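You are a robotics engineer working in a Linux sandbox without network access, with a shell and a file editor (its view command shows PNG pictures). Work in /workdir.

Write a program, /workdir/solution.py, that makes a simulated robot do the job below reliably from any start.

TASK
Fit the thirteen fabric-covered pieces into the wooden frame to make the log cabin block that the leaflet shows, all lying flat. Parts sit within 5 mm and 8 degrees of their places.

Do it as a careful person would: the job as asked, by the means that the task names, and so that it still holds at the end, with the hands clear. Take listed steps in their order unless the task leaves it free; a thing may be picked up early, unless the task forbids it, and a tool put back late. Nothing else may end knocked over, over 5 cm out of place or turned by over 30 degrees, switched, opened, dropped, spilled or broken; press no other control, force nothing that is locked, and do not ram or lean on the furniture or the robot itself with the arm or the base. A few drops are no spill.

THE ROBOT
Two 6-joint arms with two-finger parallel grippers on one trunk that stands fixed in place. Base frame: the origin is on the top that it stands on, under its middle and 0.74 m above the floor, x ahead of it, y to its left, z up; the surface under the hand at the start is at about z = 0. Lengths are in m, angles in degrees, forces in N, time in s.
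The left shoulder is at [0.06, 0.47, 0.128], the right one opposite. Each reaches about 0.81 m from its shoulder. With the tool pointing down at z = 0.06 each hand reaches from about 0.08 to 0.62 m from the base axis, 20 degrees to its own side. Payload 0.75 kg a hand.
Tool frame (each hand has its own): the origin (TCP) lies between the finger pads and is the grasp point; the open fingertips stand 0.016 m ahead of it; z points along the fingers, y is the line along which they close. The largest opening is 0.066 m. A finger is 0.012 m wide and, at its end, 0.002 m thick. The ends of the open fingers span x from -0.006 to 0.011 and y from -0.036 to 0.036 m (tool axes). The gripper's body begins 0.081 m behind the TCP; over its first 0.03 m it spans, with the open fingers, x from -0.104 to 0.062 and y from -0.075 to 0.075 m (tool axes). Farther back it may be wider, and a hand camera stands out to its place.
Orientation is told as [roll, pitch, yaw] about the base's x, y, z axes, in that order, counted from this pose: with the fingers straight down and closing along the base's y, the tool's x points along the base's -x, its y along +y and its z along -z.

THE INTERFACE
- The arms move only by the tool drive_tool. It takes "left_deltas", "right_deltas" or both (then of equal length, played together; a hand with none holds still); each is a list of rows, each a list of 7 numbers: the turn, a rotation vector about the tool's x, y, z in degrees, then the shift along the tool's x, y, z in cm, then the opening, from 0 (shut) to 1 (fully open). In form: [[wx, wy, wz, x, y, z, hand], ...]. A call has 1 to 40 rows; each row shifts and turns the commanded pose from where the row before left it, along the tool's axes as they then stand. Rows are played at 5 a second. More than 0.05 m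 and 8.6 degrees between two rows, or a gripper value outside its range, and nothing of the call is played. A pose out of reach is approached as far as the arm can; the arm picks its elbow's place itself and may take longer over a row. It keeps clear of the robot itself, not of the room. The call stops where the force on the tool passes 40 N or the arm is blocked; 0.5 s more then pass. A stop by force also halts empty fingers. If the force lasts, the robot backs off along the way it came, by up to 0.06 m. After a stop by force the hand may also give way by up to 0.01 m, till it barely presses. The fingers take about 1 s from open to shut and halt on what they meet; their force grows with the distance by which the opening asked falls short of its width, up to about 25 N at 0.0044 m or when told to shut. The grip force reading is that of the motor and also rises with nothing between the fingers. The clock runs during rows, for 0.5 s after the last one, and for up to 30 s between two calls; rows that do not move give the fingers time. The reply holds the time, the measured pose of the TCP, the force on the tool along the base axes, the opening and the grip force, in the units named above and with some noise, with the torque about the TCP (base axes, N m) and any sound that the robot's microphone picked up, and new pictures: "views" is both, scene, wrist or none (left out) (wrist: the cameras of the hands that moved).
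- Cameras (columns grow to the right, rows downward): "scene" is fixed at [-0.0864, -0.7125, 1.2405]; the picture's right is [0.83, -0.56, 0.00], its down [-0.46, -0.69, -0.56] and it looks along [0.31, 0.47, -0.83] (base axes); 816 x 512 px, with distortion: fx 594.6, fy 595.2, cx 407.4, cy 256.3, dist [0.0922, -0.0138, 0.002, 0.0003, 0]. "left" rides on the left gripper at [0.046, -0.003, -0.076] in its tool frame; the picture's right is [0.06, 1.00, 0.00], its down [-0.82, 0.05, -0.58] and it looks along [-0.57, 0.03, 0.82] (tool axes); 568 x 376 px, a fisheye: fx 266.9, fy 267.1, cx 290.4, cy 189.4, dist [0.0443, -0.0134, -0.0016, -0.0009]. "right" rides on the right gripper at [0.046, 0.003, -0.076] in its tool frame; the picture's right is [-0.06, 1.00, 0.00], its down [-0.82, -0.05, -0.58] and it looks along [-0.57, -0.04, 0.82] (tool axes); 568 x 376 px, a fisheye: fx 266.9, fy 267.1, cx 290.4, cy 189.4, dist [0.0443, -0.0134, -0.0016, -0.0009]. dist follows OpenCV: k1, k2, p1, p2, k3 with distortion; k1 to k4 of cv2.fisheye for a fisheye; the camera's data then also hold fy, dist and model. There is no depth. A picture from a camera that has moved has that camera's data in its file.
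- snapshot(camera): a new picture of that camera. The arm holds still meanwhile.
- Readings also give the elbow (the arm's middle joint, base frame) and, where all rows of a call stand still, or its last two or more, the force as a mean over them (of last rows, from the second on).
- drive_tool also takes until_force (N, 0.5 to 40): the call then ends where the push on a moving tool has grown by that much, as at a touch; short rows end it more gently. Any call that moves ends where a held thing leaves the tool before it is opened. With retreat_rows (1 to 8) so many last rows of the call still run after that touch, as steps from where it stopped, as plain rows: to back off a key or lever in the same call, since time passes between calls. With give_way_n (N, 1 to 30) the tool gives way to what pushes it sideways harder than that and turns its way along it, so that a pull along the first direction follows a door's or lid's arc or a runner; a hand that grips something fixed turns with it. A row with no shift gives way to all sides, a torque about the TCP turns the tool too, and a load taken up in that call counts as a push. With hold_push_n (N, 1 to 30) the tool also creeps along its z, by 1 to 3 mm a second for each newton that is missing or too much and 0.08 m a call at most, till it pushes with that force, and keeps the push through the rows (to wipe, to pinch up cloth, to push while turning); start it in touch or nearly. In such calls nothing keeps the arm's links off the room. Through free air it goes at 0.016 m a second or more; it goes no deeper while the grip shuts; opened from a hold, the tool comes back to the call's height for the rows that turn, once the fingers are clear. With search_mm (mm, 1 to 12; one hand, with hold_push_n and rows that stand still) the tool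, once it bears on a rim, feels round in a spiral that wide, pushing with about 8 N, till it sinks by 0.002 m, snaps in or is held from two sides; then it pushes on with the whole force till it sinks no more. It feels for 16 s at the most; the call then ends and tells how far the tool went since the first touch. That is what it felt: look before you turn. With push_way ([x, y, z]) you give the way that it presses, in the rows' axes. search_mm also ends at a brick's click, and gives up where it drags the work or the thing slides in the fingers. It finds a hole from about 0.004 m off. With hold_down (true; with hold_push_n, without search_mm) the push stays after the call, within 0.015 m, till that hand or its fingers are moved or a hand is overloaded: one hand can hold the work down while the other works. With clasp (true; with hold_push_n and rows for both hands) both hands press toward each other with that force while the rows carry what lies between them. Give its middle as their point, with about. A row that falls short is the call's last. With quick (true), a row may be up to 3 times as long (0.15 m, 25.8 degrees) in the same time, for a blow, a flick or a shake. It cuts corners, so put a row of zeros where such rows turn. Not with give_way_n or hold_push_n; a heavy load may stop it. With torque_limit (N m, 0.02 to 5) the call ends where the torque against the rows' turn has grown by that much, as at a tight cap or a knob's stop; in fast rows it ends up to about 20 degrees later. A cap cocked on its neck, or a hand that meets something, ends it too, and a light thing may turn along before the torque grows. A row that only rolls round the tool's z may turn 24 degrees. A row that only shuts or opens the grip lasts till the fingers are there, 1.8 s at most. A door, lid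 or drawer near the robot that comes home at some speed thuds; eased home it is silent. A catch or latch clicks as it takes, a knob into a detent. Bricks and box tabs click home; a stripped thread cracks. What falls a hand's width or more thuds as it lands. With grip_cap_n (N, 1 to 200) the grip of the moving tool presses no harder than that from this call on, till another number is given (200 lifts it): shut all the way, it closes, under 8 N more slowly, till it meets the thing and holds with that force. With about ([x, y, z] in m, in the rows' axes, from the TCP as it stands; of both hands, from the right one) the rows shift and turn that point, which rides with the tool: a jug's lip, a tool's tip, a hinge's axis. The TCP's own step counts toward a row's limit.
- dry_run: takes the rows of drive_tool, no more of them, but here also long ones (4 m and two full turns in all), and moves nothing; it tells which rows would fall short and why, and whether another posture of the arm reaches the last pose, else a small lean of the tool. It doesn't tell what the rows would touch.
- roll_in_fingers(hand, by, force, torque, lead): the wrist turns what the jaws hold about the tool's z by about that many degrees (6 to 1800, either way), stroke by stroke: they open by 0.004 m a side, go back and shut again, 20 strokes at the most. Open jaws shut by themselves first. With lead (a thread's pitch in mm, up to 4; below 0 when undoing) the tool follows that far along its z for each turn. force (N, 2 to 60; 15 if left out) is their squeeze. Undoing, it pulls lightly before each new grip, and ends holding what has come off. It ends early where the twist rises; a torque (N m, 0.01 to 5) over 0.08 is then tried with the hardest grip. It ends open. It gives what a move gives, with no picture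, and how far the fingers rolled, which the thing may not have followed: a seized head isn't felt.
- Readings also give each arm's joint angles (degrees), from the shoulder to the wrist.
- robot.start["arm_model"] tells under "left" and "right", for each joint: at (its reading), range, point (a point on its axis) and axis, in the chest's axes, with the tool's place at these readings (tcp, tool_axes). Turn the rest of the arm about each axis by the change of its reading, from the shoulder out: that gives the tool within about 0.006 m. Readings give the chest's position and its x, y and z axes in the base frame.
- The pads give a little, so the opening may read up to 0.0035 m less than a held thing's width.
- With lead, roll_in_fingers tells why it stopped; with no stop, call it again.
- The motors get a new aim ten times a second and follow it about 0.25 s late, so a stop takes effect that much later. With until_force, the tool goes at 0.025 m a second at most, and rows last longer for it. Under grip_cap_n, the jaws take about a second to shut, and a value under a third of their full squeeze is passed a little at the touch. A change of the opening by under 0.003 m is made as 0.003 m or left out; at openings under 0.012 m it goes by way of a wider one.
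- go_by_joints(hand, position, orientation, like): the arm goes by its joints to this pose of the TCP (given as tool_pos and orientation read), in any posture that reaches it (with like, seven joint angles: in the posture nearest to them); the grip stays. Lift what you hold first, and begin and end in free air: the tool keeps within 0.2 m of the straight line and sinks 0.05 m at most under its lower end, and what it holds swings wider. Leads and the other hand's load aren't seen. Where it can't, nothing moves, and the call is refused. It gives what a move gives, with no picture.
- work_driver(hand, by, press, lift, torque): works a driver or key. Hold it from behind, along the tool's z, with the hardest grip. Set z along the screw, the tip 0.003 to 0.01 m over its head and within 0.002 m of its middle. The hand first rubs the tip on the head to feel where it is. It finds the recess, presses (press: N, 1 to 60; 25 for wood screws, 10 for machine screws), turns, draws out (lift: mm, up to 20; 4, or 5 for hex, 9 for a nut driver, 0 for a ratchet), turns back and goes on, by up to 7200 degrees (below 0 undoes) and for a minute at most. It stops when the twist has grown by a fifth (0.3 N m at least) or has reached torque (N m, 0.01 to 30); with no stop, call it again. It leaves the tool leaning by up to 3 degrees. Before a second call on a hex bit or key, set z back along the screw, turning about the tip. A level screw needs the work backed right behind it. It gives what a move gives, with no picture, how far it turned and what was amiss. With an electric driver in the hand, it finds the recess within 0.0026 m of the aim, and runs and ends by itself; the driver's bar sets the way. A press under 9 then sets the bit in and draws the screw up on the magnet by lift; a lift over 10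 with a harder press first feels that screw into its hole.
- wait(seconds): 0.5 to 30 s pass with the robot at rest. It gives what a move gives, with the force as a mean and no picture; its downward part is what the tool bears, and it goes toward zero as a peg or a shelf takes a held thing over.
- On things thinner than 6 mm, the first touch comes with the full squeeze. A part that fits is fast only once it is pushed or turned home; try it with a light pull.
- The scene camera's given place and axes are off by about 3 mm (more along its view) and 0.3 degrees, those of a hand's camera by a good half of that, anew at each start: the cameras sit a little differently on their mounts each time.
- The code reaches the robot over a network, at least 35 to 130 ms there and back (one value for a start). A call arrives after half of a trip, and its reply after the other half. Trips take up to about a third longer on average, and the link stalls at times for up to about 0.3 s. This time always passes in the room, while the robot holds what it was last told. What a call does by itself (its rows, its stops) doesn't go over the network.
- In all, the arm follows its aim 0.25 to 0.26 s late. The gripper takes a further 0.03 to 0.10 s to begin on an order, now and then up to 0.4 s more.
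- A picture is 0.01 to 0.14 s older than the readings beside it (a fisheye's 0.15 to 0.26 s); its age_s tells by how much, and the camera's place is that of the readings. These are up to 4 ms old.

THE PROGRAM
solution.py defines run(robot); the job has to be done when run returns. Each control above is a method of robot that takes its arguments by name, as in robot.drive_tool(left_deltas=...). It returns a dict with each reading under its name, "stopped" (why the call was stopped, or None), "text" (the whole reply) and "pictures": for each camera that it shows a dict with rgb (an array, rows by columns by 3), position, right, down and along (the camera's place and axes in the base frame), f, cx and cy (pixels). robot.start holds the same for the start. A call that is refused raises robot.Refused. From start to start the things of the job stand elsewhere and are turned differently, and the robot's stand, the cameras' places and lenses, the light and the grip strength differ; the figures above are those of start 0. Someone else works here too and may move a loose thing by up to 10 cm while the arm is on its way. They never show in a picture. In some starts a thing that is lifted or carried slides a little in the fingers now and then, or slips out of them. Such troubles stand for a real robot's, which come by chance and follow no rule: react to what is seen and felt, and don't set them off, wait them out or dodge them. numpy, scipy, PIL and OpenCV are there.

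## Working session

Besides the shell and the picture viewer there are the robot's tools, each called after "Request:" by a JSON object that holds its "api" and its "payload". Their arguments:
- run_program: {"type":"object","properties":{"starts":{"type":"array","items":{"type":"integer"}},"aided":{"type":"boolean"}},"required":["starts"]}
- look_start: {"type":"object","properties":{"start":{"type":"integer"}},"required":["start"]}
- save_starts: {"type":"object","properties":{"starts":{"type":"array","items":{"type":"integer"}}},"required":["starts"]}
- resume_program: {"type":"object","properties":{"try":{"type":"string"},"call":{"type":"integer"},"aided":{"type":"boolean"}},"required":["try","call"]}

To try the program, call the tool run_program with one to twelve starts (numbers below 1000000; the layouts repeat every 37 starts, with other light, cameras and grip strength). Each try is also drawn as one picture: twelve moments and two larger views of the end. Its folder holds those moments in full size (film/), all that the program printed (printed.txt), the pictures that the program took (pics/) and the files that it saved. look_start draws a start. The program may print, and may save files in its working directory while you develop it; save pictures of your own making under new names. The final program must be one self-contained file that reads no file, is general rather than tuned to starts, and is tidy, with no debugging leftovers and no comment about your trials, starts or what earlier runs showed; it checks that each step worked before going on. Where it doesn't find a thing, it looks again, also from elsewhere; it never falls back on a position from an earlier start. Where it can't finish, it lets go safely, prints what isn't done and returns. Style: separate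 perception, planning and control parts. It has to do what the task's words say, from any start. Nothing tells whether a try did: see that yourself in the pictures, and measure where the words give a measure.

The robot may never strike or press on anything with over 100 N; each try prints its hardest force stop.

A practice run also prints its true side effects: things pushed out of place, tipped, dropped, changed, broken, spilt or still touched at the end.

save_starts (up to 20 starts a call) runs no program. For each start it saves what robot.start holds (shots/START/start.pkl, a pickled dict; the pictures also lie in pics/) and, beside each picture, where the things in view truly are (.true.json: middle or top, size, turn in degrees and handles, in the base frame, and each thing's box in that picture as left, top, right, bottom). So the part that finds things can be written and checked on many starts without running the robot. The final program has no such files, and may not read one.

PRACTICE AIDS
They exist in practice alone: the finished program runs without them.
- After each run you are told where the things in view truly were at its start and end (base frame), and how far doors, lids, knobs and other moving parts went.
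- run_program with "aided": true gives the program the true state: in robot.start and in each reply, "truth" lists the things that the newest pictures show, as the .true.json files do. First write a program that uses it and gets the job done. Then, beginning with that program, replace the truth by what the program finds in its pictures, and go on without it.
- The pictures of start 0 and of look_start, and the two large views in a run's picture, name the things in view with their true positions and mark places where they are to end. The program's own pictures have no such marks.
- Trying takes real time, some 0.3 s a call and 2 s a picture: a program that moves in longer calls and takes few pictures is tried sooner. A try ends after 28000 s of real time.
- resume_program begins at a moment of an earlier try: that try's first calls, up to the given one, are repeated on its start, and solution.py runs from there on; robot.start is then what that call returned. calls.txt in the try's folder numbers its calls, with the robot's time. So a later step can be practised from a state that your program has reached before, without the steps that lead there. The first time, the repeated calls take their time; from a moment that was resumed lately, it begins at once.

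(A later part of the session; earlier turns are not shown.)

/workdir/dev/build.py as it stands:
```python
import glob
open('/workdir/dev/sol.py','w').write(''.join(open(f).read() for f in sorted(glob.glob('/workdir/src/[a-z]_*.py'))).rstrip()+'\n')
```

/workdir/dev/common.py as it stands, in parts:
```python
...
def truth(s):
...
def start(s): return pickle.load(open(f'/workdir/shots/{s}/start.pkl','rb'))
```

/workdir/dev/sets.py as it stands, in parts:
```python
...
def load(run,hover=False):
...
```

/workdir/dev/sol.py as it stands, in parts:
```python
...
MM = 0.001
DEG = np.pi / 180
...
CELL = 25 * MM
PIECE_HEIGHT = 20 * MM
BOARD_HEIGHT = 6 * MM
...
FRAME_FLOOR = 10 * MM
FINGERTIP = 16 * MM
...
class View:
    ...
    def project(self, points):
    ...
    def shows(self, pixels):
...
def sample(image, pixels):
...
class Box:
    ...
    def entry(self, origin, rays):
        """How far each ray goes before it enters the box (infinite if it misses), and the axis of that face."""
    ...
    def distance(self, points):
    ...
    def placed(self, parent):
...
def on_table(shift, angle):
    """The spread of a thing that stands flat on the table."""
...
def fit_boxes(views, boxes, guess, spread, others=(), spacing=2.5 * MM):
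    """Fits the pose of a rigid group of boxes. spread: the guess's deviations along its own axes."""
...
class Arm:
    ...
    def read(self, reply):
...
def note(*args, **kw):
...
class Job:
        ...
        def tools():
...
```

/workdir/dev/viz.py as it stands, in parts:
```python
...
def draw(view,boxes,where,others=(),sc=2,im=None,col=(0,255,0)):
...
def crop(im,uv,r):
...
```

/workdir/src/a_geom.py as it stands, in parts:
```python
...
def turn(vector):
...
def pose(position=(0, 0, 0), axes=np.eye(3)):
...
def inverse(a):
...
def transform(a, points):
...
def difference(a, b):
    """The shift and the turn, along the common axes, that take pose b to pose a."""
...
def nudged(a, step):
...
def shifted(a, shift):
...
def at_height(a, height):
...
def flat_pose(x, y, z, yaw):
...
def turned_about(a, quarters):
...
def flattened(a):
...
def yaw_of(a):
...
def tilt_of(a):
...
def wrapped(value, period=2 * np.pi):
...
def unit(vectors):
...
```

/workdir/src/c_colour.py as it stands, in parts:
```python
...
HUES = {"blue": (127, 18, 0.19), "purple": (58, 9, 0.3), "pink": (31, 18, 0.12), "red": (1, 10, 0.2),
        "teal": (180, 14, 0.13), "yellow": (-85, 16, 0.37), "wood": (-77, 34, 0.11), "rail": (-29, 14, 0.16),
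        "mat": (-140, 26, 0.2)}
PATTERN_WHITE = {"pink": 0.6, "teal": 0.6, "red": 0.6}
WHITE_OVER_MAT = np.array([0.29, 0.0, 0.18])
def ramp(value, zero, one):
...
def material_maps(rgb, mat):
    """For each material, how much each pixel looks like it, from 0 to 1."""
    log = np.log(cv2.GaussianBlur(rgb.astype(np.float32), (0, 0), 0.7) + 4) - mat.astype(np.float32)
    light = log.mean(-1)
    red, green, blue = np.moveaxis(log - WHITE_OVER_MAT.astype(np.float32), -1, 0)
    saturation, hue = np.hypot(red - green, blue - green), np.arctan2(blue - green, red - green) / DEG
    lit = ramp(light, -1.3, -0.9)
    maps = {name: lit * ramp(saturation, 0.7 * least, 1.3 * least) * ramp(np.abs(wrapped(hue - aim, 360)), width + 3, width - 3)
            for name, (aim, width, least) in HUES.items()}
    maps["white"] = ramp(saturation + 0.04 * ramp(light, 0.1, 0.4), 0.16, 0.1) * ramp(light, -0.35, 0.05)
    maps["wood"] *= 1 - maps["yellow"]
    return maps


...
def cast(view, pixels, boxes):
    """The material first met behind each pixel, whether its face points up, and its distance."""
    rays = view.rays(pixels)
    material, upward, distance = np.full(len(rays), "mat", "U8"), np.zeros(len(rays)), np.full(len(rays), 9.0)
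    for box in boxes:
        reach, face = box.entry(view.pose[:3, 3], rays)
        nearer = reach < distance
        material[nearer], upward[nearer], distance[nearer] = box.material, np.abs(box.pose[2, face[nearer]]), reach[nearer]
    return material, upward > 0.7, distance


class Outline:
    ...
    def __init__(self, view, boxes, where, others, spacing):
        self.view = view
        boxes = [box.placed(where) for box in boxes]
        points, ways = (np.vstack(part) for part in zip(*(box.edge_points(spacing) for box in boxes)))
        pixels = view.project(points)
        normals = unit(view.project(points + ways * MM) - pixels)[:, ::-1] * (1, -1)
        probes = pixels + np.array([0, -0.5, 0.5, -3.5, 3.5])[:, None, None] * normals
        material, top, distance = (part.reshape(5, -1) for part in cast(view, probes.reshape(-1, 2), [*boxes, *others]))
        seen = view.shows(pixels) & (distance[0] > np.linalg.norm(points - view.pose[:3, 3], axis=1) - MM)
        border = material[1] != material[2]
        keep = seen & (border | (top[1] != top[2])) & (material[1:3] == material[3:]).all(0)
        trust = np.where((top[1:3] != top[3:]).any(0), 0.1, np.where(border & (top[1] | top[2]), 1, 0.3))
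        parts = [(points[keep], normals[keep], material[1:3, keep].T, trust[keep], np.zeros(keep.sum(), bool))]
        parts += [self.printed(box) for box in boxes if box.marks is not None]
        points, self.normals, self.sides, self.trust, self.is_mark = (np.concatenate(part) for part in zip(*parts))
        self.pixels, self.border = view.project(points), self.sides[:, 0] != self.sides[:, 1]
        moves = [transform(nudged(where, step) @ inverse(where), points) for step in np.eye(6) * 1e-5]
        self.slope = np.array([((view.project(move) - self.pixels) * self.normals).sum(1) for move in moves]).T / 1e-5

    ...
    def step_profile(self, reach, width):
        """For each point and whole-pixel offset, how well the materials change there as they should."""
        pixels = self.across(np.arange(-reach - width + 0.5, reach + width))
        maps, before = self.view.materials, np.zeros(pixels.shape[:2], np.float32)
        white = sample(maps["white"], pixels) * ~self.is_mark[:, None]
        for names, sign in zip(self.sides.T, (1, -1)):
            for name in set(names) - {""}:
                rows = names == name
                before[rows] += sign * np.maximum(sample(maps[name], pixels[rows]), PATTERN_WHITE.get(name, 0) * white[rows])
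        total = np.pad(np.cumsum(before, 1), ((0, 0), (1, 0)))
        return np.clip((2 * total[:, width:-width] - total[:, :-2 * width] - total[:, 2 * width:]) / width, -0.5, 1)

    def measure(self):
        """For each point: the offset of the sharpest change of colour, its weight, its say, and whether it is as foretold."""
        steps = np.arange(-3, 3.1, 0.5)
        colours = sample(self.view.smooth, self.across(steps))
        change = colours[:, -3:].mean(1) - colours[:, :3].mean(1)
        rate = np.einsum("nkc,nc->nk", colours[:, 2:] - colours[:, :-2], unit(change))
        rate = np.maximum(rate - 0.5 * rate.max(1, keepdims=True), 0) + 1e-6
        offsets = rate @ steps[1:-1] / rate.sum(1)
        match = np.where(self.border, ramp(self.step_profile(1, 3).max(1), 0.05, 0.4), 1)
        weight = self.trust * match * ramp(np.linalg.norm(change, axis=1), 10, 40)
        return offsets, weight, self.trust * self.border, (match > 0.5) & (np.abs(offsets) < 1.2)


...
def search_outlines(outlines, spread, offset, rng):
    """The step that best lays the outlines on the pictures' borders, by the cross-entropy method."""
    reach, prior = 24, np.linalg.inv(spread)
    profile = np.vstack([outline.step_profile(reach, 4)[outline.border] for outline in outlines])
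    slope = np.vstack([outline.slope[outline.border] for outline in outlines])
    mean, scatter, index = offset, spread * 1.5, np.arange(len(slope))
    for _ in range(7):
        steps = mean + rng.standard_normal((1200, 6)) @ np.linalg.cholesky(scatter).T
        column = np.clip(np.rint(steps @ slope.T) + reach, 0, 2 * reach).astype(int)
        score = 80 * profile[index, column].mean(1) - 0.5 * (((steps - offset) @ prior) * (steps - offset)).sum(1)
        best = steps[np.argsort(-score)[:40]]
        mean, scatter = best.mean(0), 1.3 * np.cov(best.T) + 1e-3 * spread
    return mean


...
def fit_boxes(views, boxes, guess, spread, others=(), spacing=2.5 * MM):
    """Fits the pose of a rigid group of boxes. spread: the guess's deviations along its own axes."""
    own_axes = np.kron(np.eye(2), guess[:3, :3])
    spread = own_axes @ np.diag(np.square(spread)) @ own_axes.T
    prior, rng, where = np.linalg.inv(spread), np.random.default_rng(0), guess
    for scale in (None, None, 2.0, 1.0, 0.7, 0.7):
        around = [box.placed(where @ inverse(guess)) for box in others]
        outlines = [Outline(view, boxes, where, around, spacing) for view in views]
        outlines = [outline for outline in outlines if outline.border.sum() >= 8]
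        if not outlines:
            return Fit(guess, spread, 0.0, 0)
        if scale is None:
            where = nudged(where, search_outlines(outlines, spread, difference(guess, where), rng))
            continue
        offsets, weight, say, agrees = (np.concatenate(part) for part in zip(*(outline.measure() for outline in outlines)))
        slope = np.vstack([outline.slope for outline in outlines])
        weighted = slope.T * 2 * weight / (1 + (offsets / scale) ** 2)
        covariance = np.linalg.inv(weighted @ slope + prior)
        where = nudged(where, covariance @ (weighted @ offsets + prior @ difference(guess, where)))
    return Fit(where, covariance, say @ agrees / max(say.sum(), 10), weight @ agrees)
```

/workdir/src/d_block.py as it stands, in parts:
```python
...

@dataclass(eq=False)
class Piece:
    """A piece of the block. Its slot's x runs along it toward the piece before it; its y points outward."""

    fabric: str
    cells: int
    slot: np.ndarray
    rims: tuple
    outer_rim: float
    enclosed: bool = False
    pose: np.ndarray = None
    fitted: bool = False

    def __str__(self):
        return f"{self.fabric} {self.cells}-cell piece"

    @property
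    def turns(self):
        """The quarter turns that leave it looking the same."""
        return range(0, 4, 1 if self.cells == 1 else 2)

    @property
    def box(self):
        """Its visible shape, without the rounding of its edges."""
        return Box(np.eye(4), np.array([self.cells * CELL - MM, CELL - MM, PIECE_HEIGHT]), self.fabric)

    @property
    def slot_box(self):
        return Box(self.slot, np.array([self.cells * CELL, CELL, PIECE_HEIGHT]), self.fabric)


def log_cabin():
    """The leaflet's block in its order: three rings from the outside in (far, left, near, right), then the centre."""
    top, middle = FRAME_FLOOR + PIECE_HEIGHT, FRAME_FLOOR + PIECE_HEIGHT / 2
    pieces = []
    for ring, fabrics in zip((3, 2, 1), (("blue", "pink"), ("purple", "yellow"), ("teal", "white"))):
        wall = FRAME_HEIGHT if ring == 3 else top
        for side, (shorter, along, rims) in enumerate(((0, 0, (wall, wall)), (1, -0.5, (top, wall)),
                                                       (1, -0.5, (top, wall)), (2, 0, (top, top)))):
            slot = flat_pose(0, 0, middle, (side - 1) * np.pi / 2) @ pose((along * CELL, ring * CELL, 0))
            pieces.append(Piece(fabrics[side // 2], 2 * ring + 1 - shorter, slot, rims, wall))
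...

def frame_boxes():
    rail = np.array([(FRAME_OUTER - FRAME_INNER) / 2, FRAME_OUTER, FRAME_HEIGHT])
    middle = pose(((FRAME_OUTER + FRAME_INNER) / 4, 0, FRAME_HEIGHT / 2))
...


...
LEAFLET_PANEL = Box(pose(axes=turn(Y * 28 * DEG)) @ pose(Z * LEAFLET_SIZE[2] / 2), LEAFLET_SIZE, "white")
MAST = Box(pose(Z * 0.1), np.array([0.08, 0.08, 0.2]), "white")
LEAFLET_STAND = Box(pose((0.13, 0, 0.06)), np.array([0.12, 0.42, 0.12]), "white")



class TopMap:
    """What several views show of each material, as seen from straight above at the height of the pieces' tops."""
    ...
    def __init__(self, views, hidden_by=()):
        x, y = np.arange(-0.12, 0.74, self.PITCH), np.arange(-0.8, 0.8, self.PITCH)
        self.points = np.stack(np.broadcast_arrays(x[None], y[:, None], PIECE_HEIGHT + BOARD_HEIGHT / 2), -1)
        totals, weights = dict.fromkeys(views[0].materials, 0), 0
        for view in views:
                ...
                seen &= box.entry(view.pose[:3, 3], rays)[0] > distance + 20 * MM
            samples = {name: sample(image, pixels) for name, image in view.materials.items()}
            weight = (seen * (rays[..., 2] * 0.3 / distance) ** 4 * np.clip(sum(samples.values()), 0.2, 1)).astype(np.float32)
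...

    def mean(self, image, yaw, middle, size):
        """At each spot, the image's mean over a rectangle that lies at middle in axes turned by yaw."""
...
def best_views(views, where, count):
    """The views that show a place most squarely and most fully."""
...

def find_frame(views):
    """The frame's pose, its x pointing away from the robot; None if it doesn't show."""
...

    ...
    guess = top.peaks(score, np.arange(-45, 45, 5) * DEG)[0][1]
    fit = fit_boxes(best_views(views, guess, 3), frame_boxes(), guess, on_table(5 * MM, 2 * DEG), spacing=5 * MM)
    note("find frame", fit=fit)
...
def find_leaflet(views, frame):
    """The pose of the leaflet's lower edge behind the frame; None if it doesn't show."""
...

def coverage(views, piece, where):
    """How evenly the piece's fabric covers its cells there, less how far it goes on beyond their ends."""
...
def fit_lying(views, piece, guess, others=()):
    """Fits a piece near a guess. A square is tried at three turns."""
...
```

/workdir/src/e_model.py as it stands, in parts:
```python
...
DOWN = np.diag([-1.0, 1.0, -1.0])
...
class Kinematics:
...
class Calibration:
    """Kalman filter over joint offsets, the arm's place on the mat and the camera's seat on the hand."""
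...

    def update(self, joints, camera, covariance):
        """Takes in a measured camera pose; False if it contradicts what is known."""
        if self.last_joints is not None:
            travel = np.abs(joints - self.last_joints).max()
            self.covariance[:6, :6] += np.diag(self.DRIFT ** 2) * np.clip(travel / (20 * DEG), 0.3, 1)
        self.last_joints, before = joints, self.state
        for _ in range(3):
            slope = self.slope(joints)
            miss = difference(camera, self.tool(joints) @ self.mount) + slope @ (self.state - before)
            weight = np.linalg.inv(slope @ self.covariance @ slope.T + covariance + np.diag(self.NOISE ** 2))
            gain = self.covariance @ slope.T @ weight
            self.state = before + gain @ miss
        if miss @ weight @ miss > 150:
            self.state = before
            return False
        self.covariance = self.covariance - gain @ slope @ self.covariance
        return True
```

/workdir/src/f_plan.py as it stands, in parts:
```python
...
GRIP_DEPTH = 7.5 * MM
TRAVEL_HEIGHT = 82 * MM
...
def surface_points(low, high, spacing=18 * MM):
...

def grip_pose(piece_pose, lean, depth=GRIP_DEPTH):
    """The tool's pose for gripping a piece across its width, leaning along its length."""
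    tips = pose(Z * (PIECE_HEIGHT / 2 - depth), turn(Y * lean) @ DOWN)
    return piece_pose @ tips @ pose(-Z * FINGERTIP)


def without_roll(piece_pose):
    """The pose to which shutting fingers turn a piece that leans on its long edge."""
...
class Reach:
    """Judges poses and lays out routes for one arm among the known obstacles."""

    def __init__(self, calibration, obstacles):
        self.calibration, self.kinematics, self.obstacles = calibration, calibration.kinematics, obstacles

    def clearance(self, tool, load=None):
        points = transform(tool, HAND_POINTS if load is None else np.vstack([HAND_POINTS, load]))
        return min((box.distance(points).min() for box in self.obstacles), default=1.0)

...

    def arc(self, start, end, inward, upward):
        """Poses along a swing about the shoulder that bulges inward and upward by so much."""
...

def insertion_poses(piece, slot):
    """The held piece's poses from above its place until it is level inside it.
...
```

View /workdir/v/a.jpg

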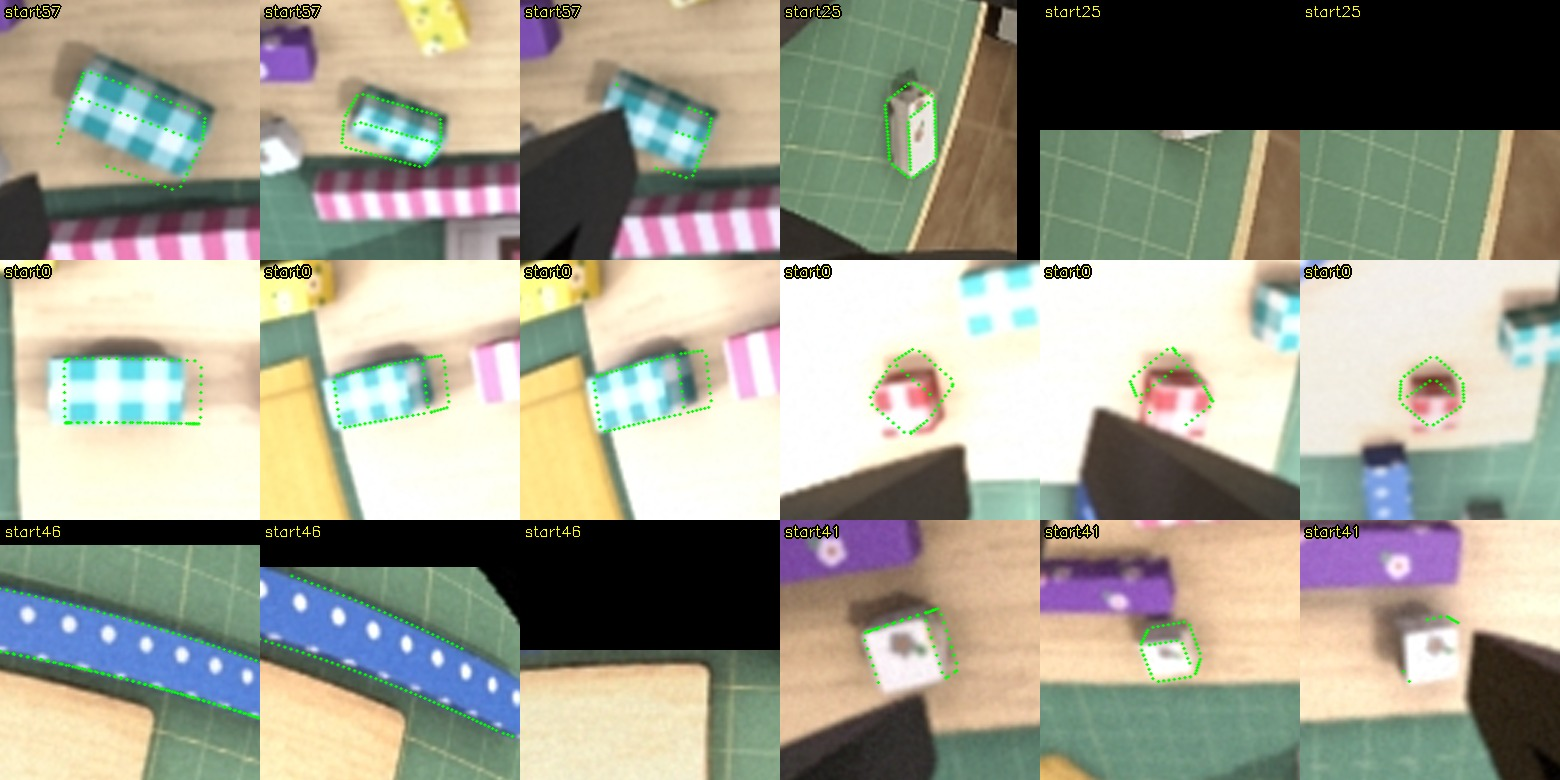

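```bash
cd /workdir; python3 - <<'E'
p='/workdir/src/c_colour.py';s=open(p).read()
s=s.replace('''    maps["wood"] *= 1 - maps["yellow"]
''','''    maps["wood"] *= 1 - maps["yellow"]
    maps["ground"], maps["light"] = np.maximum(maps["mat"], maps["wood"]), 1.5 * light
''')
s=s.replace('np.full(len(rays), "mat", "U8")','np.full(len(rays), "ground", "U8")')
s=s.replace('''        trust = np.where((top[1:3] != top[3:]).any(0), 0.1, np.where(border & (top[1] | top[2]), 1, 0.3))
        parts = [(points[keep], normals[keep], material[1:3, keep].T, trust[keep], np.zeros(keep.sum(), bool))]
''','''        trust = np.where((top[1:3] != top[3:]).any(0), 0.1, np.where(border & (top[1] | top[2]), 1, 0.4))
        sides = np.where(border, material[1:3], np.where(top[1:3], "light", ""))
        parts = [(points[keep], normals[keep], sides[:, keep].T, trust[keep], np.zeros(keep.sum(), bool))]
''')
s=s.replace("        self.pixels, self.border = view.project(points), self.sides[:, 0] != self.sides[:, 1]\n","        self.pixels = view.project(points)\n")
s=s.replace('''                before[rows] += sign * np.maximum(sample(maps[name], pixels[rows]), PATTERN_WHITE.get(name, 0) * white[rows])''','''                likeness = sample(maps[name], pixels[rows])
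                before[rows] += sign * (np.maximum(likeness, 0.6 * white[rows]) if name in WHITE_IN_PRINT else likeness)''')
s=s.replace('PATTERN_WHITE = {"pink": 0.6, "teal": 0.6, "red": 0.6}','WHITE_IN_PRINT = ("pink", "teal", "red")')
s=s.replace("match = np.where(self.border, ramp(self.step_profile(1, 3).max(1), 0.05, 0.4), 1)","match = ramp(self.step_profile(1, 3).max(1), 0.05, 0.4)")
s=s.replace("return offsets, weight, self.trust * self.border,","return offsets, weight, self.trust,")
s=s.replace('''    profile = np.vstack([outline.step_profile(reach, 4)[outline.border] for outline in outlines])
    slope = np.vstack([outline.slope[outline.border] for outline in outlines])
''','''    profile = np.vstack([outline.step_profile(reach, 4) for outline in outlines])
    slope, trust = np.vstack([outline.slope for outline in outlines]), np.concatenate([outline.trust for outline in outlines])
''').replace("80 * profile[index, column].mean(1)","80 * profile[index, column] @ trust / trust.sum()")
s=s.replace("outline.border.sum() >= 8","len(outline.trust) >= 8")
open(p,'w').write(s)
p='/workdir/src/d_block.py';s=open(p).read()
s=s.replace("dict.fromkeys(views[0].materials, 0)",'dict.fromkeys([*HUES, "white"], 0)').replace("{name: sample(image, pixels) for name, image in view.materials.items()}","{name: sample(view.materials[name], pixels) for name in totals}")
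open(p,'w').write(s)
E
python3 dev/build.py; cd dev; cat > t18.py <<'E'
# lying fit accuracy: survey views (3 best) and hover + best survey view
from sets import *
import sys,os
rng=np.random.default_rng(1);R=[]
for run in list(D)[int(sys.argv[1])::2]:
    T,V,off=load(run,True);S=[v for v in V if isinstance(v.tag,str)]
    F=find_frame(S);t=[t for t in T if 'frame' in t['name']][0];off=(F[:3,3]-t['centre'])*[1,1,0]
    for h in V:
        if isinstance(h.tag,str): continue
        t=h.tag[1];n=round(t['size'][0]/CELL);w=flat_pose(*(t['centre']+off),t['yaw']*DEG)
        P=h.project(transform(w,(rng.random((200,3))-.5)*[n*CELL-.008,.016,0]+[0,0,.01]))[None]
        ps=[p for p in log_cabin() if p.cells==n];p=max(ps,key=lambda p:sample(h.materials[p.fabric],P).mean()*(.12 if p.fabric=='white' else 1))
        for mode,views in(('survey',best_views(S,w,3)),('hover',[h]+best_views(S,w,1))):
            g=at_height(nudged(w,np.r_[rng.normal(0,.003,2),0,0,0,rng.normal(0,3*DEG) if n>1 else rng.random()*2]),.013)
            f=fit_lying(views,p,g);e=w[:3,:3].T@(f.pose[:3,3]-w[:3,3])*1000;y=wrapped(yaw_of(f.pose)-yaw_of(w),np.pi/2)/DEG
            R.append((mode,run,str(p),*e,y,f.quality))
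            if mode=='hover' and (np.abs(e).max()>3 or abs(y)>6 or f.quality<.6):
                print(run,p,e,'%.0f q%.2f tilt %d'%(y,f.quality,t['tilt']))
                cv2.imwrite('../v/bad_%s_%s%d.jpg'%(run[4:],p.fabric,n),np.hstack([crop(draw(v,[p.box],f.pose),v.project(w[:3,3])*2,120) for v in views]))
for mode in('survey','hover'):
    A=np.abs([r[3:] for r in R if r[0]==mode]);print(mode,np.median(A,0),np.percentile(A,90,0),A.max(0),(A[:,:3].max(1)>4).sum(),A[:,4].min())
E
rm -f ../v/bad_*; (python3 t18.py 0 > /tmp/a0 &  python3 t18.py 1 > /tmp/a1; wait); cat /tmp/a0 /tmp/a1; python3 mont.py 3 1 ../v/bad_*
```

```text
survey [0.44 0.42 0.54 0.44 0.93] [1.25 1.16 1.57 1.45 0.98] [3.88 4.03 4.69 6.1  1.  ] 2 0.7293233082706768
hover [0.42 0.5  0.36 0.19 0.96] [1.06 0.95 1.36 0.53 0.99] [1.42 1.31 2.77 2.01 1.  ] 0 0.8083670715249665
008_start6 white 1-cell piece [-3.11 -1.35 -2.75] 1 q0.89 tilt 0
008_start30 white 2-cell piece [ 0.75 -0.7   3.96] 1 q0.91 tilt 0
survey [0.39 0.6  0.47 0.36 0.94] [1.12 1.36 1.68 1.68 0.98] [2.55 1.79 3.75 8.34 1.  ] 0 0.6767515923566878
hover [0.48 0.53 0.48 0.26 0.95] [1.07 1.22 1.44 0.56 0.98] [3.11 2.35 3.96 3.58 0.99] 0 0.612694300518135
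```

```bash
cd /workdir
python3 - <<'E'
p='/workdir/src/d_block.py';s=open(p).read()
a=s.index('@dataclass(eq=False)');b=s.index('def frame_boxes')
s=s[:a]+'''@dataclass(eq=False)
class Piece:
    """A piece of the block. Its slot's x runs along it toward the piece before it; its y points outward."""

    fabric: str
    cells: int
    slot: np.ndarray
    pose: np.ndarray = None
    marks: np.ndarray = None
    fitted: bool = False
    missed_at: tuple = ()

    def __str__(self):
        return f"{self.fabric} {self.cells}-cell piece"

    @property
    def length(self):
        return self.cells * CELL

    @property
    def turns(self):
        """The quarter turns that leave its shape the same."""
        return range(0, 4, 1 if self.cells == 1 else 2)

    @property
    def box(self):
        """Its visible shape, without the rounding of its edges."""
        return Box(np.eye(4), np.array([self.length - MM, CELL - MM, PIECE_HEIGHT]), self.fabric, self.marks)

    @property
    def slot_box(self):
        return Box(self.slot, np.array([self.length, CELL, PIECE_HEIGHT]), self.fabric)


def log_cabin():
    """The leaflet's block in its order: three rings from the outside in (far, left, near, right), then the centre."""
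    height, pieces = FRAME_FLOOR + PIECE_HEIGHT / 2, []
    for ring, fabrics in zip((3, 2, 1), (("blue", "pink"), ("purple", "yellow"), ("teal", "white"))):
        for side, (shorter, along) in enumerate(((0, 0), (1, -0.5), (1, -0.5), (2, 0))):
            slot = flat_pose(0, 0, height, (side - 1) * np.pi / 2) @ pose((along * CELL, ring * CELL, 0))
            pieces.append(Piece(fabrics[side // 2], 2 * ring + 1 - shorter, slot))
    return pieces + [Piece("red", 1, flat_pose(0, 0, height, -np.pi / 2))]


'''+s[b:]
s=s.replace('''MAST = Box(pose(Z * 0.1), np.array([0.08, 0.08, 0.2]), "white")
''','')
s=s.replace('''np.array([0.12, 0.42, 0.12]), "white")
''','''np.array([0.12, 0.42, 0.12]), "white")
MAST = [Box(pose(Z * 0.015), np.array([0.11, 0.11, 0.03]), "white"), Box(pose(Z * 0.1), np.array([0.07, 0.07, 0.2]), "white")]
''')
a=s.index('def coverage(')
s=s[:a]+'''def coverage(views, piece, where, others):
    """How evenly the piece's fabric covers its cells there, less how far it goes on beyond them."""
    middles = [(along - (piece.cells - 1) / 2, 0, 0) for along in (*range(piece.cells), -1, piece.cells)]
    middles += [(0, -1, 0), (0, 1, 0)] * (piece.cells == 1)
    spots = np.array(list(itertools.product(*[np.linspace(-9, 9, 7) * MM] * 2, [PIECE_HEIGHT / 2])))
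    points = transform(where, spots + np.array(middles)[:, None] * CELL)
    total, count = 0, 0
    for view in views:
        pixels, rays = view.project(points), unit(points[piece.cells:] - view.pose[:3, 3])
        counted = view.shows(pixels)
        for box in [piece.box.placed(where), *others]:
            if box.material == piece.fabric or (piece.fabric == "white" and box.material in WHITE_IN_PRINT):
                counted[piece.cells:] &= np.isinf(box.entry(view.pose[:3, 3], rays)[0])
        total, count = total + (counted * sample(view.materials[piece.fabric], pixels)).sum(1), count + counted.sum(1)
    inside, beyond = np.split(total / np.maximum(count, 10), [piece.cells])
    return (inside.min() - beyond.max()) / max(inside.mean(), 0.4)


def best_fit(views, piece, guesses, spread, others):
    near = [box for box in others if box.distance(guesses[0][:3, 3]) < piece.length / 2 + 2 * CELL]
    return max((fit_boxes(views, [piece.box], guess, spread, near) for guess in guesses), key=lambda fit: fit.support * fit.quality)


def fit_lying(views, piece, guess, others=()):
    """Fits a piece that lies near a guess. A square whose print is not known is tried at three turns."""
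    angles = (0, 30 * DEG, -30 * DEG) if piece.cells == 1 and piece.marks is None else (0,)
    spread = np.r_[5 * MM, 5 * MM, 3 * MM, np.array([7, min(8, 16 / piece.cells), 5 if piece.cells > 2 else 8]) * DEG]
    return best_fit(views, piece, [guess @ pose(axes=turn(Z * angle)) for angle in angles], spread, others)


def fit_held(view, piece, guess, others):
    """Fits a piece between the fingers, where it may have slid along or tipped."""
    spread = [2.5 * MM, MM, 2 * MM, 0.4 * DEG, 3 * DEG, 0.7 * DEG]
    fit = best_fit([view], piece, [guess], spread, others)
    if fit.quality < 0.75:
        slides = itertools.product(np.array([0, -7, 7]) * MM, np.array([0, -9, 9]) * DEG)
        wider = best_fit([view], piece, [guess @ pose(X * along, turn(Y * tip)) for along, tip in slides], np.multiply(spread, 1.3), others)
        fit = wider if wider.quality > fit.quality + 0.05 else fit
    return fit


def piece_candidates(top, views, piece, taken):
    """The worth and pose of the places, clear of the boxes that are taken, that look like the piece."""
    cloth = cv2.morphologyEx(top.materials["yellow"], cv2.MORPH_OPEN, np.ones((15, 15), np.uint8))
    cloth = cv2.morphologyEx(cloth, cv2.MORPH_CLOSE, np.ones((61, 61), np.uint8))
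    fabric = top.materials[piece.fabric] * (1 - 0.9 * cv2.dilate(cloth, np.ones((5, 5), np.uint8)))
    for box in taken:
        if box.material == piece.fabric or box.size[2] > CELL or (piece.fabric == "white" and box.material != "wood"):
            fabric[box.distance(top.points) < 2 * MM] = 0

    def score(yaw):
        inside = top.mean(fabric, yaw, (0, 0), (piece.length - 4 * MM, CELL - 4 * MM))
        ends = [top.mean(fabric, yaw, (way * (piece.length / 2 + 10 * MM), 0), (12 * MM, CELL)) for way in (1, -1)]
        sides = [top.mean(fabric, yaw, (0, way * (CELL / 2 + 8 * MM)), (piece.length, 10 * MM)) for way in (1, -1)]
        return inside - (sum(sides) + sum(ends) / 2) / 3 - np.max(sides + ends, 0) / 4

    peaks = top.peaks(score, np.arange(0, 90 if piece.cells == 1 else 180, 6 if piece.cells > 3 else 10) * DEG, 4)
    for height, guess in peaks:
        if height > max(0.05, 0.4 * peaks[0][0]):
            seen_in = best_views(views, guess, 3)
            level = max(ground_height(taken, piece, guess), BOARD_HEIGHT / 2) + PIECE_HEIGHT / 2
            fit = fit_lying(seen_in, piece, at_height(guess, level), taken)
            cover = coverage(seen_in, piece, fit.pose, taken)
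            note("candidate", piece=piece, height=height, fit=fit, cover=cover)
            if fit.quality + cover + height > 1.4:
                misses = sum(np.linalg.norm(place - fit.pose[:3, 3]) < 15 * MM for place in piece.missed_at)
                yield fit.quality + cover + height - 0.6 * misses, fit.pose


def top_height(boxes, points):
    """The height of the highest level box under any of the points."""
    tops = [box.pose[2, 3] + box.size[2] / 2 for box in boxes
            if box.distance(points * (1, 1, 0) + Z * box.pose[2, 3]).min() < 0]
    return max(tops, default=0.0)


def ground_height(boxes, piece, where):
    """The height at which a piece would rest on the boxes, taking the mean of its two halves."""
    half = np.outer(np.linspace(0, piece.length / 2 - 6 * MM, 5), X)
    return np.mean([top_height(boxes, transform(where, way * half)) for way in (1, -1)])


def find_pieces(top, views, pieces, taken):
    """The poses of those pieces that the views show. White is sought last, as other prints hold white too."""
    found = {}
    for white in (False, True):
        boxes = taken + [piece.box.placed(where) for piece, where in found.items()]
        candidates = [(worth, piece, where) for piece in pieces if (piece.fabric == "white") == white
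                      for worth, where in piece_candidates(top, views, piece, boxes)]
        for _, piece, where in sorted(candidates, key=lambda candidate: -candidate[0]):
            middles = transform(where, np.outer(np.arange(piece.cells) - (piece.cells - 1) / 2, X * CELL))
            if piece not in found and all(other.box.placed(place).distance(middles).min() > 0 for other, place in found.items()):
                found[piece] = where
    return found


class Scene:
    """What is known of the things on the table."""

    def __init__(self):
        self.pieces = log_cabin()
        self.frame = self.leaflet = self.top = None

    @property
    def loose(self):
        return [piece for piece in self.pieces if not piece.fitted]

    @property
    def obstacles(self):
        """The things that stand tall."""
        return MAST + [box.placed(self.leaflet) for box in (LEAFLET_PANEL, LEAFLET_STAND) if self.leaflet is not None]

    def block(self, where=np.eye(4)):
        """The frame with the pieces that are fitted."""
        return [box.placed(where) for box in frame_boxes() + [piece.slot_box for piece in self.pieces if piece.fitted]]

    def neighbours(self, piece):
        """The things that lie low, but for this piece."""
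        lying = [other for other in self.loose if other is not piece and other.pose is not None]
        return self.block(self.frame) + [other.box.placed(other.pose) for other in lying]

    def slot(self, piece):
        return self.frame @ piece.slot

    def rims(self, piece):
        """The heights around a piece's slot: ahead, behind, outward and inward."""
        probes = np.array([X * (piece.length + CELL), -X * (piece.length + CELL), Y * 2 * CELL, -Y * 2 * CELL]) / 2
        return [top_height(self.block(), transform(piece.slot, probe[None])) for probe in probes]

    def misfit(self, piece, where):
        """How far a piece lies off its slot: sideways at worst, and upward at its end ahead and its end behind."""
        corners = np.array([(x, y, PIECE_HEIGHT) for x in (piece.length, -piece.length) for y in (CELL, -CELL)]) / 2
        misses = [transform(inverse(self.slot(piece)) @ turned_about(where, quarters), corners) - corners for quarters in piece.turns]
        miss = min(misses, key=np.linalg.norm)
        return np.abs(miss[:, :2]).max(), miss[:2, 2].max(), miss[2:, 2].max()

    def is_inside(self, piece, where):
        """Whether both ends of a piece are down between the walls of its slot."""
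        sideways, *rises = self.misfit(piece, where)
        return sideways < 5 * MM and all(FRAME_FLOOR + rise < rim - 3 * MM for rise, rim in zip(rises, self.rims(piece)))

    def is_seated(self, piece):
        return max(self.misfit(piece, piece.pose)) < 3 * MM

    def track_frame(self, views, others=()):
        """Follows small moves of the frame; False if it isn't where it was."""
        fit = fit_boxes(views, self.block(), self.frame, on_table(3 * MM, DEG), others, 5 * MM)
        note("frame", views=views, fit=fit, boxes=self.block(), others=others, guess=self.frame)
        if fit.quality > 0.45:
            self.frame = flattened(fit.pose)
        return fit.quality > 0.45

    def take_stock(self, views):
        """Finds everything anew; returns whether nothing is missing."""
        frame = find_frame(views, self.block())
        if frame is None:
            return False
        self.frame, leaflet = frame, find_leaflet(views, frame)
        self.leaflet = self.leaflet if leaflet is None else leaflet
        self.top = TopMap(views, self.obstacles)
        for piece in self.loose:
            piece.pose = piece.marks = None
        for piece, where in find_pieces(self.top, views, self.loose, self.obstacles + self.block(frame)).items():
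            piece.pose = where
        return self.leaflet is not None and all(piece.pose is not None for piece in self.loose)
'''
s=s.replace("def find_frame(views):","def find_frame(views, boxes):").replace("best_views(views, guess, 3), frame_boxes(), guess","best_views(views, guess, 3), boxes, guess")
open(p,'w').write(s)

p='/workdir/src/e_model.py';s=open(p).read()
a=s.index('    def update(self')
s=s[:a]+'''    def update(self, joints, camera, covariance):
        """Takes in a measured camera pose; False if it contradicts what is known, even allowing for a load."""
        travel = 0 if self.last_joints is None else np.abs(joints - self.last_joints).max()
        self.last_joints, before = joints, self.state
        for drift, limit in ((np.clip(travel / (20 * DEG), 0.3, 1), 30), (10, 60)):
            known = self.covariance + np.diag(np.r_[self.DRIFT ** 2 * drift, np.zeros(12)])
            for _ in range(3):
                slope = self.slope(joints)
                miss = difference(camera, self.tool(joints) @ self.mount) + slope @ (self.state - before)
                weight = np.linalg.inv(slope @ known @ slope.T + covariance + np.diag(self.NOISE ** 2))
                gain = known @ slope.T @ weight
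                self.state = before + gain @ miss
            if miss @ weight @ miss < limit:
                self.covariance = known - gain @ slope @ known
                return True
            self.state = before
        self.covariance[:6, :6] += np.diag(self.DRIFT ** 2) * 4
        return False

    def shift_origin(self, shift):
        self.state[6:9] += shift
'''
open(p,'w').write(s)

p='/workdir/src/f_plan.py';s=open(p).read()
s=s.replace('''def grip_pose(piece_pose, lean, depth=GRIP_DEPTH):
    """The tool's pose for gripping a piece across its width, leaning along its length."""
    tips = pose(Z * (PIECE_HEIGHT / 2 - depth), turn(Y * lean) @ DOWN)
    return piece_pose @ tips @ pose(-Z * FINGERTIP)
''','''def grip_pose(piece_pose, lean=0.0, along=0.0, roll=0.0):
    """The tool's pose for gripping a piece across its width. It may lean along the piece and roll about it."""
    tips = pose((along, 0, PIECE_HEIGHT / 2 - GRIP_DEPTH), turn(X * roll) @ turn(Y * lean) @ DOWN)
    return piece_pose @ tips @ pose(-Z * FINGERTIP)


def load_points(piece, held):
    return transform(held, surface_points(-piece.box.size / 2, piece.box.size / 2))
''')
s=s.replace('''    def __init__(self, calibration, obstacles):
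        self.calibration, self.kinematics, self.obstacles = calibration, calibration.kinematics, obstacles
''','''    def __init__(self, calibration, scene):
        self.calibration, self.kinematics, self.scene = calibration, calibration.kinematics, scene
''').replace("for box in self.obstacles), default=1.0)","for box in self.scene.obstacles))").replace("return min((box.distance(points).min() for box in self.scene.obstacles))","return min(box.distance(points).min() for box in self.scene.obstacles)")
s=s.replace('''    def arc(self''','''    def visit_cost(self, tools, load=None):
        """The cost of coming down from the travel height through these poses."""
        worst = 0.0
        for tool in [*tools, at_height(tools[0], TRAVEL_HEIGHT)]:
            worst = max(worst, self.cost(tool, load) if worst < np.inf else worst)
        return worst

    def second_viewpoint(self, above, piece):
        """A pose beside this one from which the piece's height and its nearer end show."""
        sideways, backward = unit(above[:3, 1] * (1, 1, 0)), unit(above[:3, 0] * (1, 1, 0))
        best = max(0.0, piece.length / 2 - 40 * MM)
        options = [(shifted(above, sideways * side + backward * back + Z * 15 * MM), (best - back) / 0.05 + (40 * MM - abs(side)) / 0.03)
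                   for side in np.array([40, -40, 20, -20, 0]) * MM for back in (best, best / 2, 0, -30 * MM) if side or back]
        return min(options, key=lambda option: self.cost(option[0]) + option[1])[0]

    def arc(self''')
a=s.index('def insertion_poses')
s=s[:a]+'''def insertion_poses(scene, piece):
    """The held piece's poses from above its slot until it is level inside it.

    One end dips in, short of its wall, is pushed against that wall, and keeps
    pushing while the other end comes down. Between walls on all sides, a corner dips.
    """
    slot, (low_rim, high_rim, _, inner_rim) = scene.slot(piece), scene.rims(piece)
    enclosed = inner_rim > FRAME_FLOOR + MM
    dip, back = (3.2 + 0.3 * piece.cells) * MM, -(3.5 + 0.4 * piece.cells) * MM
    pitch = np.arcsin(max(0.0, high_rim - low_rim + 2 * dip) / piece.length)
    roll = np.arcsin(2 * dip / CELL) * enclosed
    corner = np.array([piece.length, CELL, -PIECE_HEIGHT]) / 2

    def posed(along, outward, height, tilt):
        place = transform(slot, corner + (along, outward, 0))
        axes = slot[:3, :3] @ turn(np.array([-roll, pitch, 0]) * tilt)
        return pose(np.r_[place[:2], height], axes) @ pose(-corner)

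    push = np.array([2.5, 3.5]) * MM
    outward = push if enclosed else (0.8 * back, 0.8 * back)
    return [posed(back, back, FRAME_FLOOR + PIECE_HEIGHT + 6 * MM, 1),
            posed(back, back, low_rim - dip, 1),
            posed(push[0], outward[0], low_rim - dip, 1),
            posed(push[1], outward[1], min(low_rim, high_rim) - dip - MM, 0)]


def release_pose(scene, piece, level, held):
    """The tool's pose with the piece against the outer wall, as deep as the floor and the fingertips allow."""
    slot, rims = scene.slot(piece), scene.rims(piece)
    place = transform(slot, (1.5 * MM, 2.5 * MM, 0))
    tool = pose(place, level[:3, :3]) @ inverse(held)
    tips = transform(tool, [[-6 * MM, 0, FINGERTIP], [6 * MM, 0, FINGERTIP]])[:, 2].min()
    return shifted(tool, Z * max(MM, max(rims[2:]) + MM - tips))


@dataclass
class Grip:
    """How an arm takes a piece. placing: its quarter turns against the slot; None if it has to be put down on the way."""

    cost: float
    side: str
    quarters: int
    lean: float
    along: float
    roll: float
    placing: int

    def tool(self, piece_pose):
        return grip_pose(without_roll(piece_pose), self.lean, self.along, self.roll)


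def finger_room(neighbours, tool):
    """The room beside a gripped piece for the fingertips."""
    tips = transform(tool, list(itertools.product((-6 * MM, 6 * MM), (-CELL / 2, CELL / 2), (FINGERTIP,))))
    return min(box.distance(tips).min() for box in neighbours if box.material != "wood")


def placings(scene, reach, piece, held):
    """The cost and the quarter turns of each way in which the held piece can go into its slot."""
    poses, load = insertion_poses(scene, piece), load_points(piece, held)
    costs = [(reach.visit_cost([turned_about(poses[step], quarters) @ inverse(held) for step in (0, 3)], load), quarters)
             for quarters in piece.turns]
    return sorted(option for option in costs if option[0] < np.inf)


def plan_grips(scene, reaches, piece, where):
    """The ways to take a piece that lies there, the best first."""
    neighbours, grips = scene.neighbours(piece), []
    offsets = (0.0, -0.2 * piece.length, 0.2 * piece.length) if piece.cells > 2 else (0.0,)
    for (side, reach), lean, along in itertools.product(reaches.items(), np.arange(-24, 25, 8) * DEG, offsets):
        placing = None
        for quarters, roll in itertools.product(piece.turns, np.array([0, -14, 14]) * DEG):
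            tool = grip_pose(without_roll(turned_about(where, quarters)), lean, along, roll)
            cost = reach.visit_cost([tool])
            if cost < np.inf:
                placing = placing or placings(scene, reach, piece, inverse(grip_pose(np.eye(4), lean, along))) + [(3.0, None)]
                cost += (lean / (16 * DEG)) ** 2 + 1.2 * bool(along) + 2.5 * bool(roll)
                cost += 4 * ramp(finger_room(neighbours, tool), 11 * MM, 3 * MM)
                grips.append(Grip(cost + placing[0][0], side, quarters, lean, along, roll, placing[0][1]))
    return sorted(grips, key=lambda grip: grip.cost)


def resting_places(scene, reaches, side, piece, held):
    """Free places on the mat where one arm can put a piece down for a better grip, the best first."""
    top, places = scene.top, []
    mat = top.materials["mat"].copy()
    for box in scene.neighbours(piece) + scene.obstacles:
        mat[box.distance(top.points) < 15 * MM] = 0
    for yaw in np.arange(0, 180, 30) * DEG:
        free = top.mean(mat, yaw, (0, 0), (piece.length + 20 * MM, CELL + 30 * MM))[::8, ::8] > 0.9
        places += [flat_pose(x, y, PIECE_HEIGHT / 2, yaw) for x, y, _ in top.points[::8, ::8][free]]
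    best_grips = [(reach, inverse(grip_pose(np.eye(4), lean))) for reach in reaches.values() for lean in np.arange(-24, 25, 8) * DEG]
    onward = sorted(((options[0][0] + tilt_of(grip) / (16 * DEG), index) for index, (reach, grip) in enumerate(best_grips)
                     for options in [placings(scene, reach, piece, grip)] if options))[:4]
    rated = []
    for place in sorted(places, key=lambda place: np.linalg.norm(place[:2, 3] - scene.frame[:2, 3]))[:400:2]:
        turned = [turned_about(place, quarters) for quarters in piece.turns]
        put, place = min(((reaches[side].visit_cost([option @ inverse(held)], load_points(piece, held)), option) for option in turned),
                         key=lambda option: option[0])
        if put < np.inf:
            take = min((cost + best_grips[index][0].visit_cost([option @ inverse(best_grips[index][1])])
                        for cost, index in onward for option in turned), default=np.inf)
            rated.append((put + min(take, 10), place))
    return [place for _, place in sorted(rated, key=lambda option: option[0])]
'''
open(p,'w').write(s)
E
python3 dev/build.py; cd dev; cat > t19.py <<'E'
from viz import *
from common import *
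import sys,time
def scene_of(s):
    T=[t for t in truth(s) if 'yaw' in t];sc=Scene();f=[t for t in T if 'frame' in t['name']][0];sc.frame=flat_pose(*f['centre'][:2],0,(f['yaw']+90)*DEG)
    return sc,T
for s in range(int(sys.argv[1]),37,2):
    sc,T=scene_of(s);st=start(s)
    l=[t for t in T if 'leaflet' in t['name']]
    sc.leaflet=flat_pose(*l[0]['centre'][:2],0,(l[0]['yaw']+90)*DEG)@pose((-.0915,0,0)) if l else flat_pose(.48 if s in(2,25,29) else .52,np.clip(sc.frame[1,3],-.04,.06),0,0)
    R={}
    for side in('left','right'):
        R[side]=Reach(Calibration(Kinematics(st,side),np.eye(4)),sc)
    P=[t for t in T if 'fabric' in t['name']];out=[];t0=time.time()
    opts={p:[flat_pose(*t['centre'],t['yaw']*DEG) for t in P if round(t['size'][0]/CELL)==p.cells] for p in sc.pieces};used={}
    for p in sc.pieces: k=used.get(p.cells,s//2%2 if p.cells<7 else 0);p.pose=opts[p][k];used[p.cells]=1-k
    for p in sc.pieces:
        G=plan_grips(sc,R,p,p.pose)
        if not G: out.append('%s%d NONE %s'%(p.fabric[:2],p.cells,p.pose[:2,3]))
        else:
            g=G[0]
            if g.cost>2: out.append('%s%d %.1f %s%d%s%s%s'%(p.fabric[:2],p.cells,g.cost,g.side[0],round(g.lean/DEG),'o'*bool(g.along),'r'*bool(g.roll),'S'*(g.placing is None)))
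        p.fitted=True
    print(s,'|'.join(out),'%.0fs'%(time.time()-t0),flush=True)
E
(python3 t19.py 0 > /tmp/a0 &  python3 t19.py 1 > /tmp/a1; wait); cat /tmp/a0 /tmp/a1
```

```text
0 ye3 3.0 l0S|re1 2.9 r24 12s
2  12s
4  12s
6 pu4 3.9 r-8S 11s
8 bl7 2.4 l-16o|ye3 3.0 l0S 12s
10 pi5 3.0 l0S|re1 3.0 l0S 12s
12 bl6 3.0 r0S|pu4 2.8 r24 12s
14 te2 3.0 r0S 11s
16 bl6 2.9 r24 11s
18 pi5 3.0 l0S 11s
20 bl7 2.5 l-16o|ye3 3.0 l0S 11s
22 re1 2.0 l-16 11s
24  11s
26 pi5 3.0 l0S|re1 2.8 l-24 11s
28 ye3 3.0 l0S 11s
30 pi5 3.0 l0S|re1 3.0 l0S 11s
32 ye3 3.0 l0S|re1 3.0 r24 11s
34 pi5 3.0 l0S|re1 3.0 l0S 10s
36  11s
1 bl6 3.0 r0S|te2 3.7 l-8r 12s
3 bl6 2.1 l16|pu4 3.0 r0S 12s
5 bl6 3.0 r0S|wh1 4.3 l-16r 11s
7 pu4 3.0 r0S|te2 3.0 r0S 12s
9 ye3 2.9 l24 12s
11  12s
13 bl6 3.0 r0S|pu4 3.0 r0S 12s
15 pi5 3.0 l0S 11s
17 ye3 2.9 l24 11s
19 pi5 3.0 l0S|re1 2.5 l-24 11s
21 bl6 3.0 r0S|pu4 3.0 r0S 11s
23 pi5 3.0 l0S 11s
25 bl6 3.2 r0S|pu4 3.0 r0S|wh2 2.4 r-24 11s
27 pu4 3.0 r24 11s
29  11s
31 pi5 3.1 l0S|te3 2.1 l16|re1 3.0 l0S 11s
33  10s
35 pu4 3.0 r0S|ye4 2.4 l-8o|te2 3.2 r0S 10s
```

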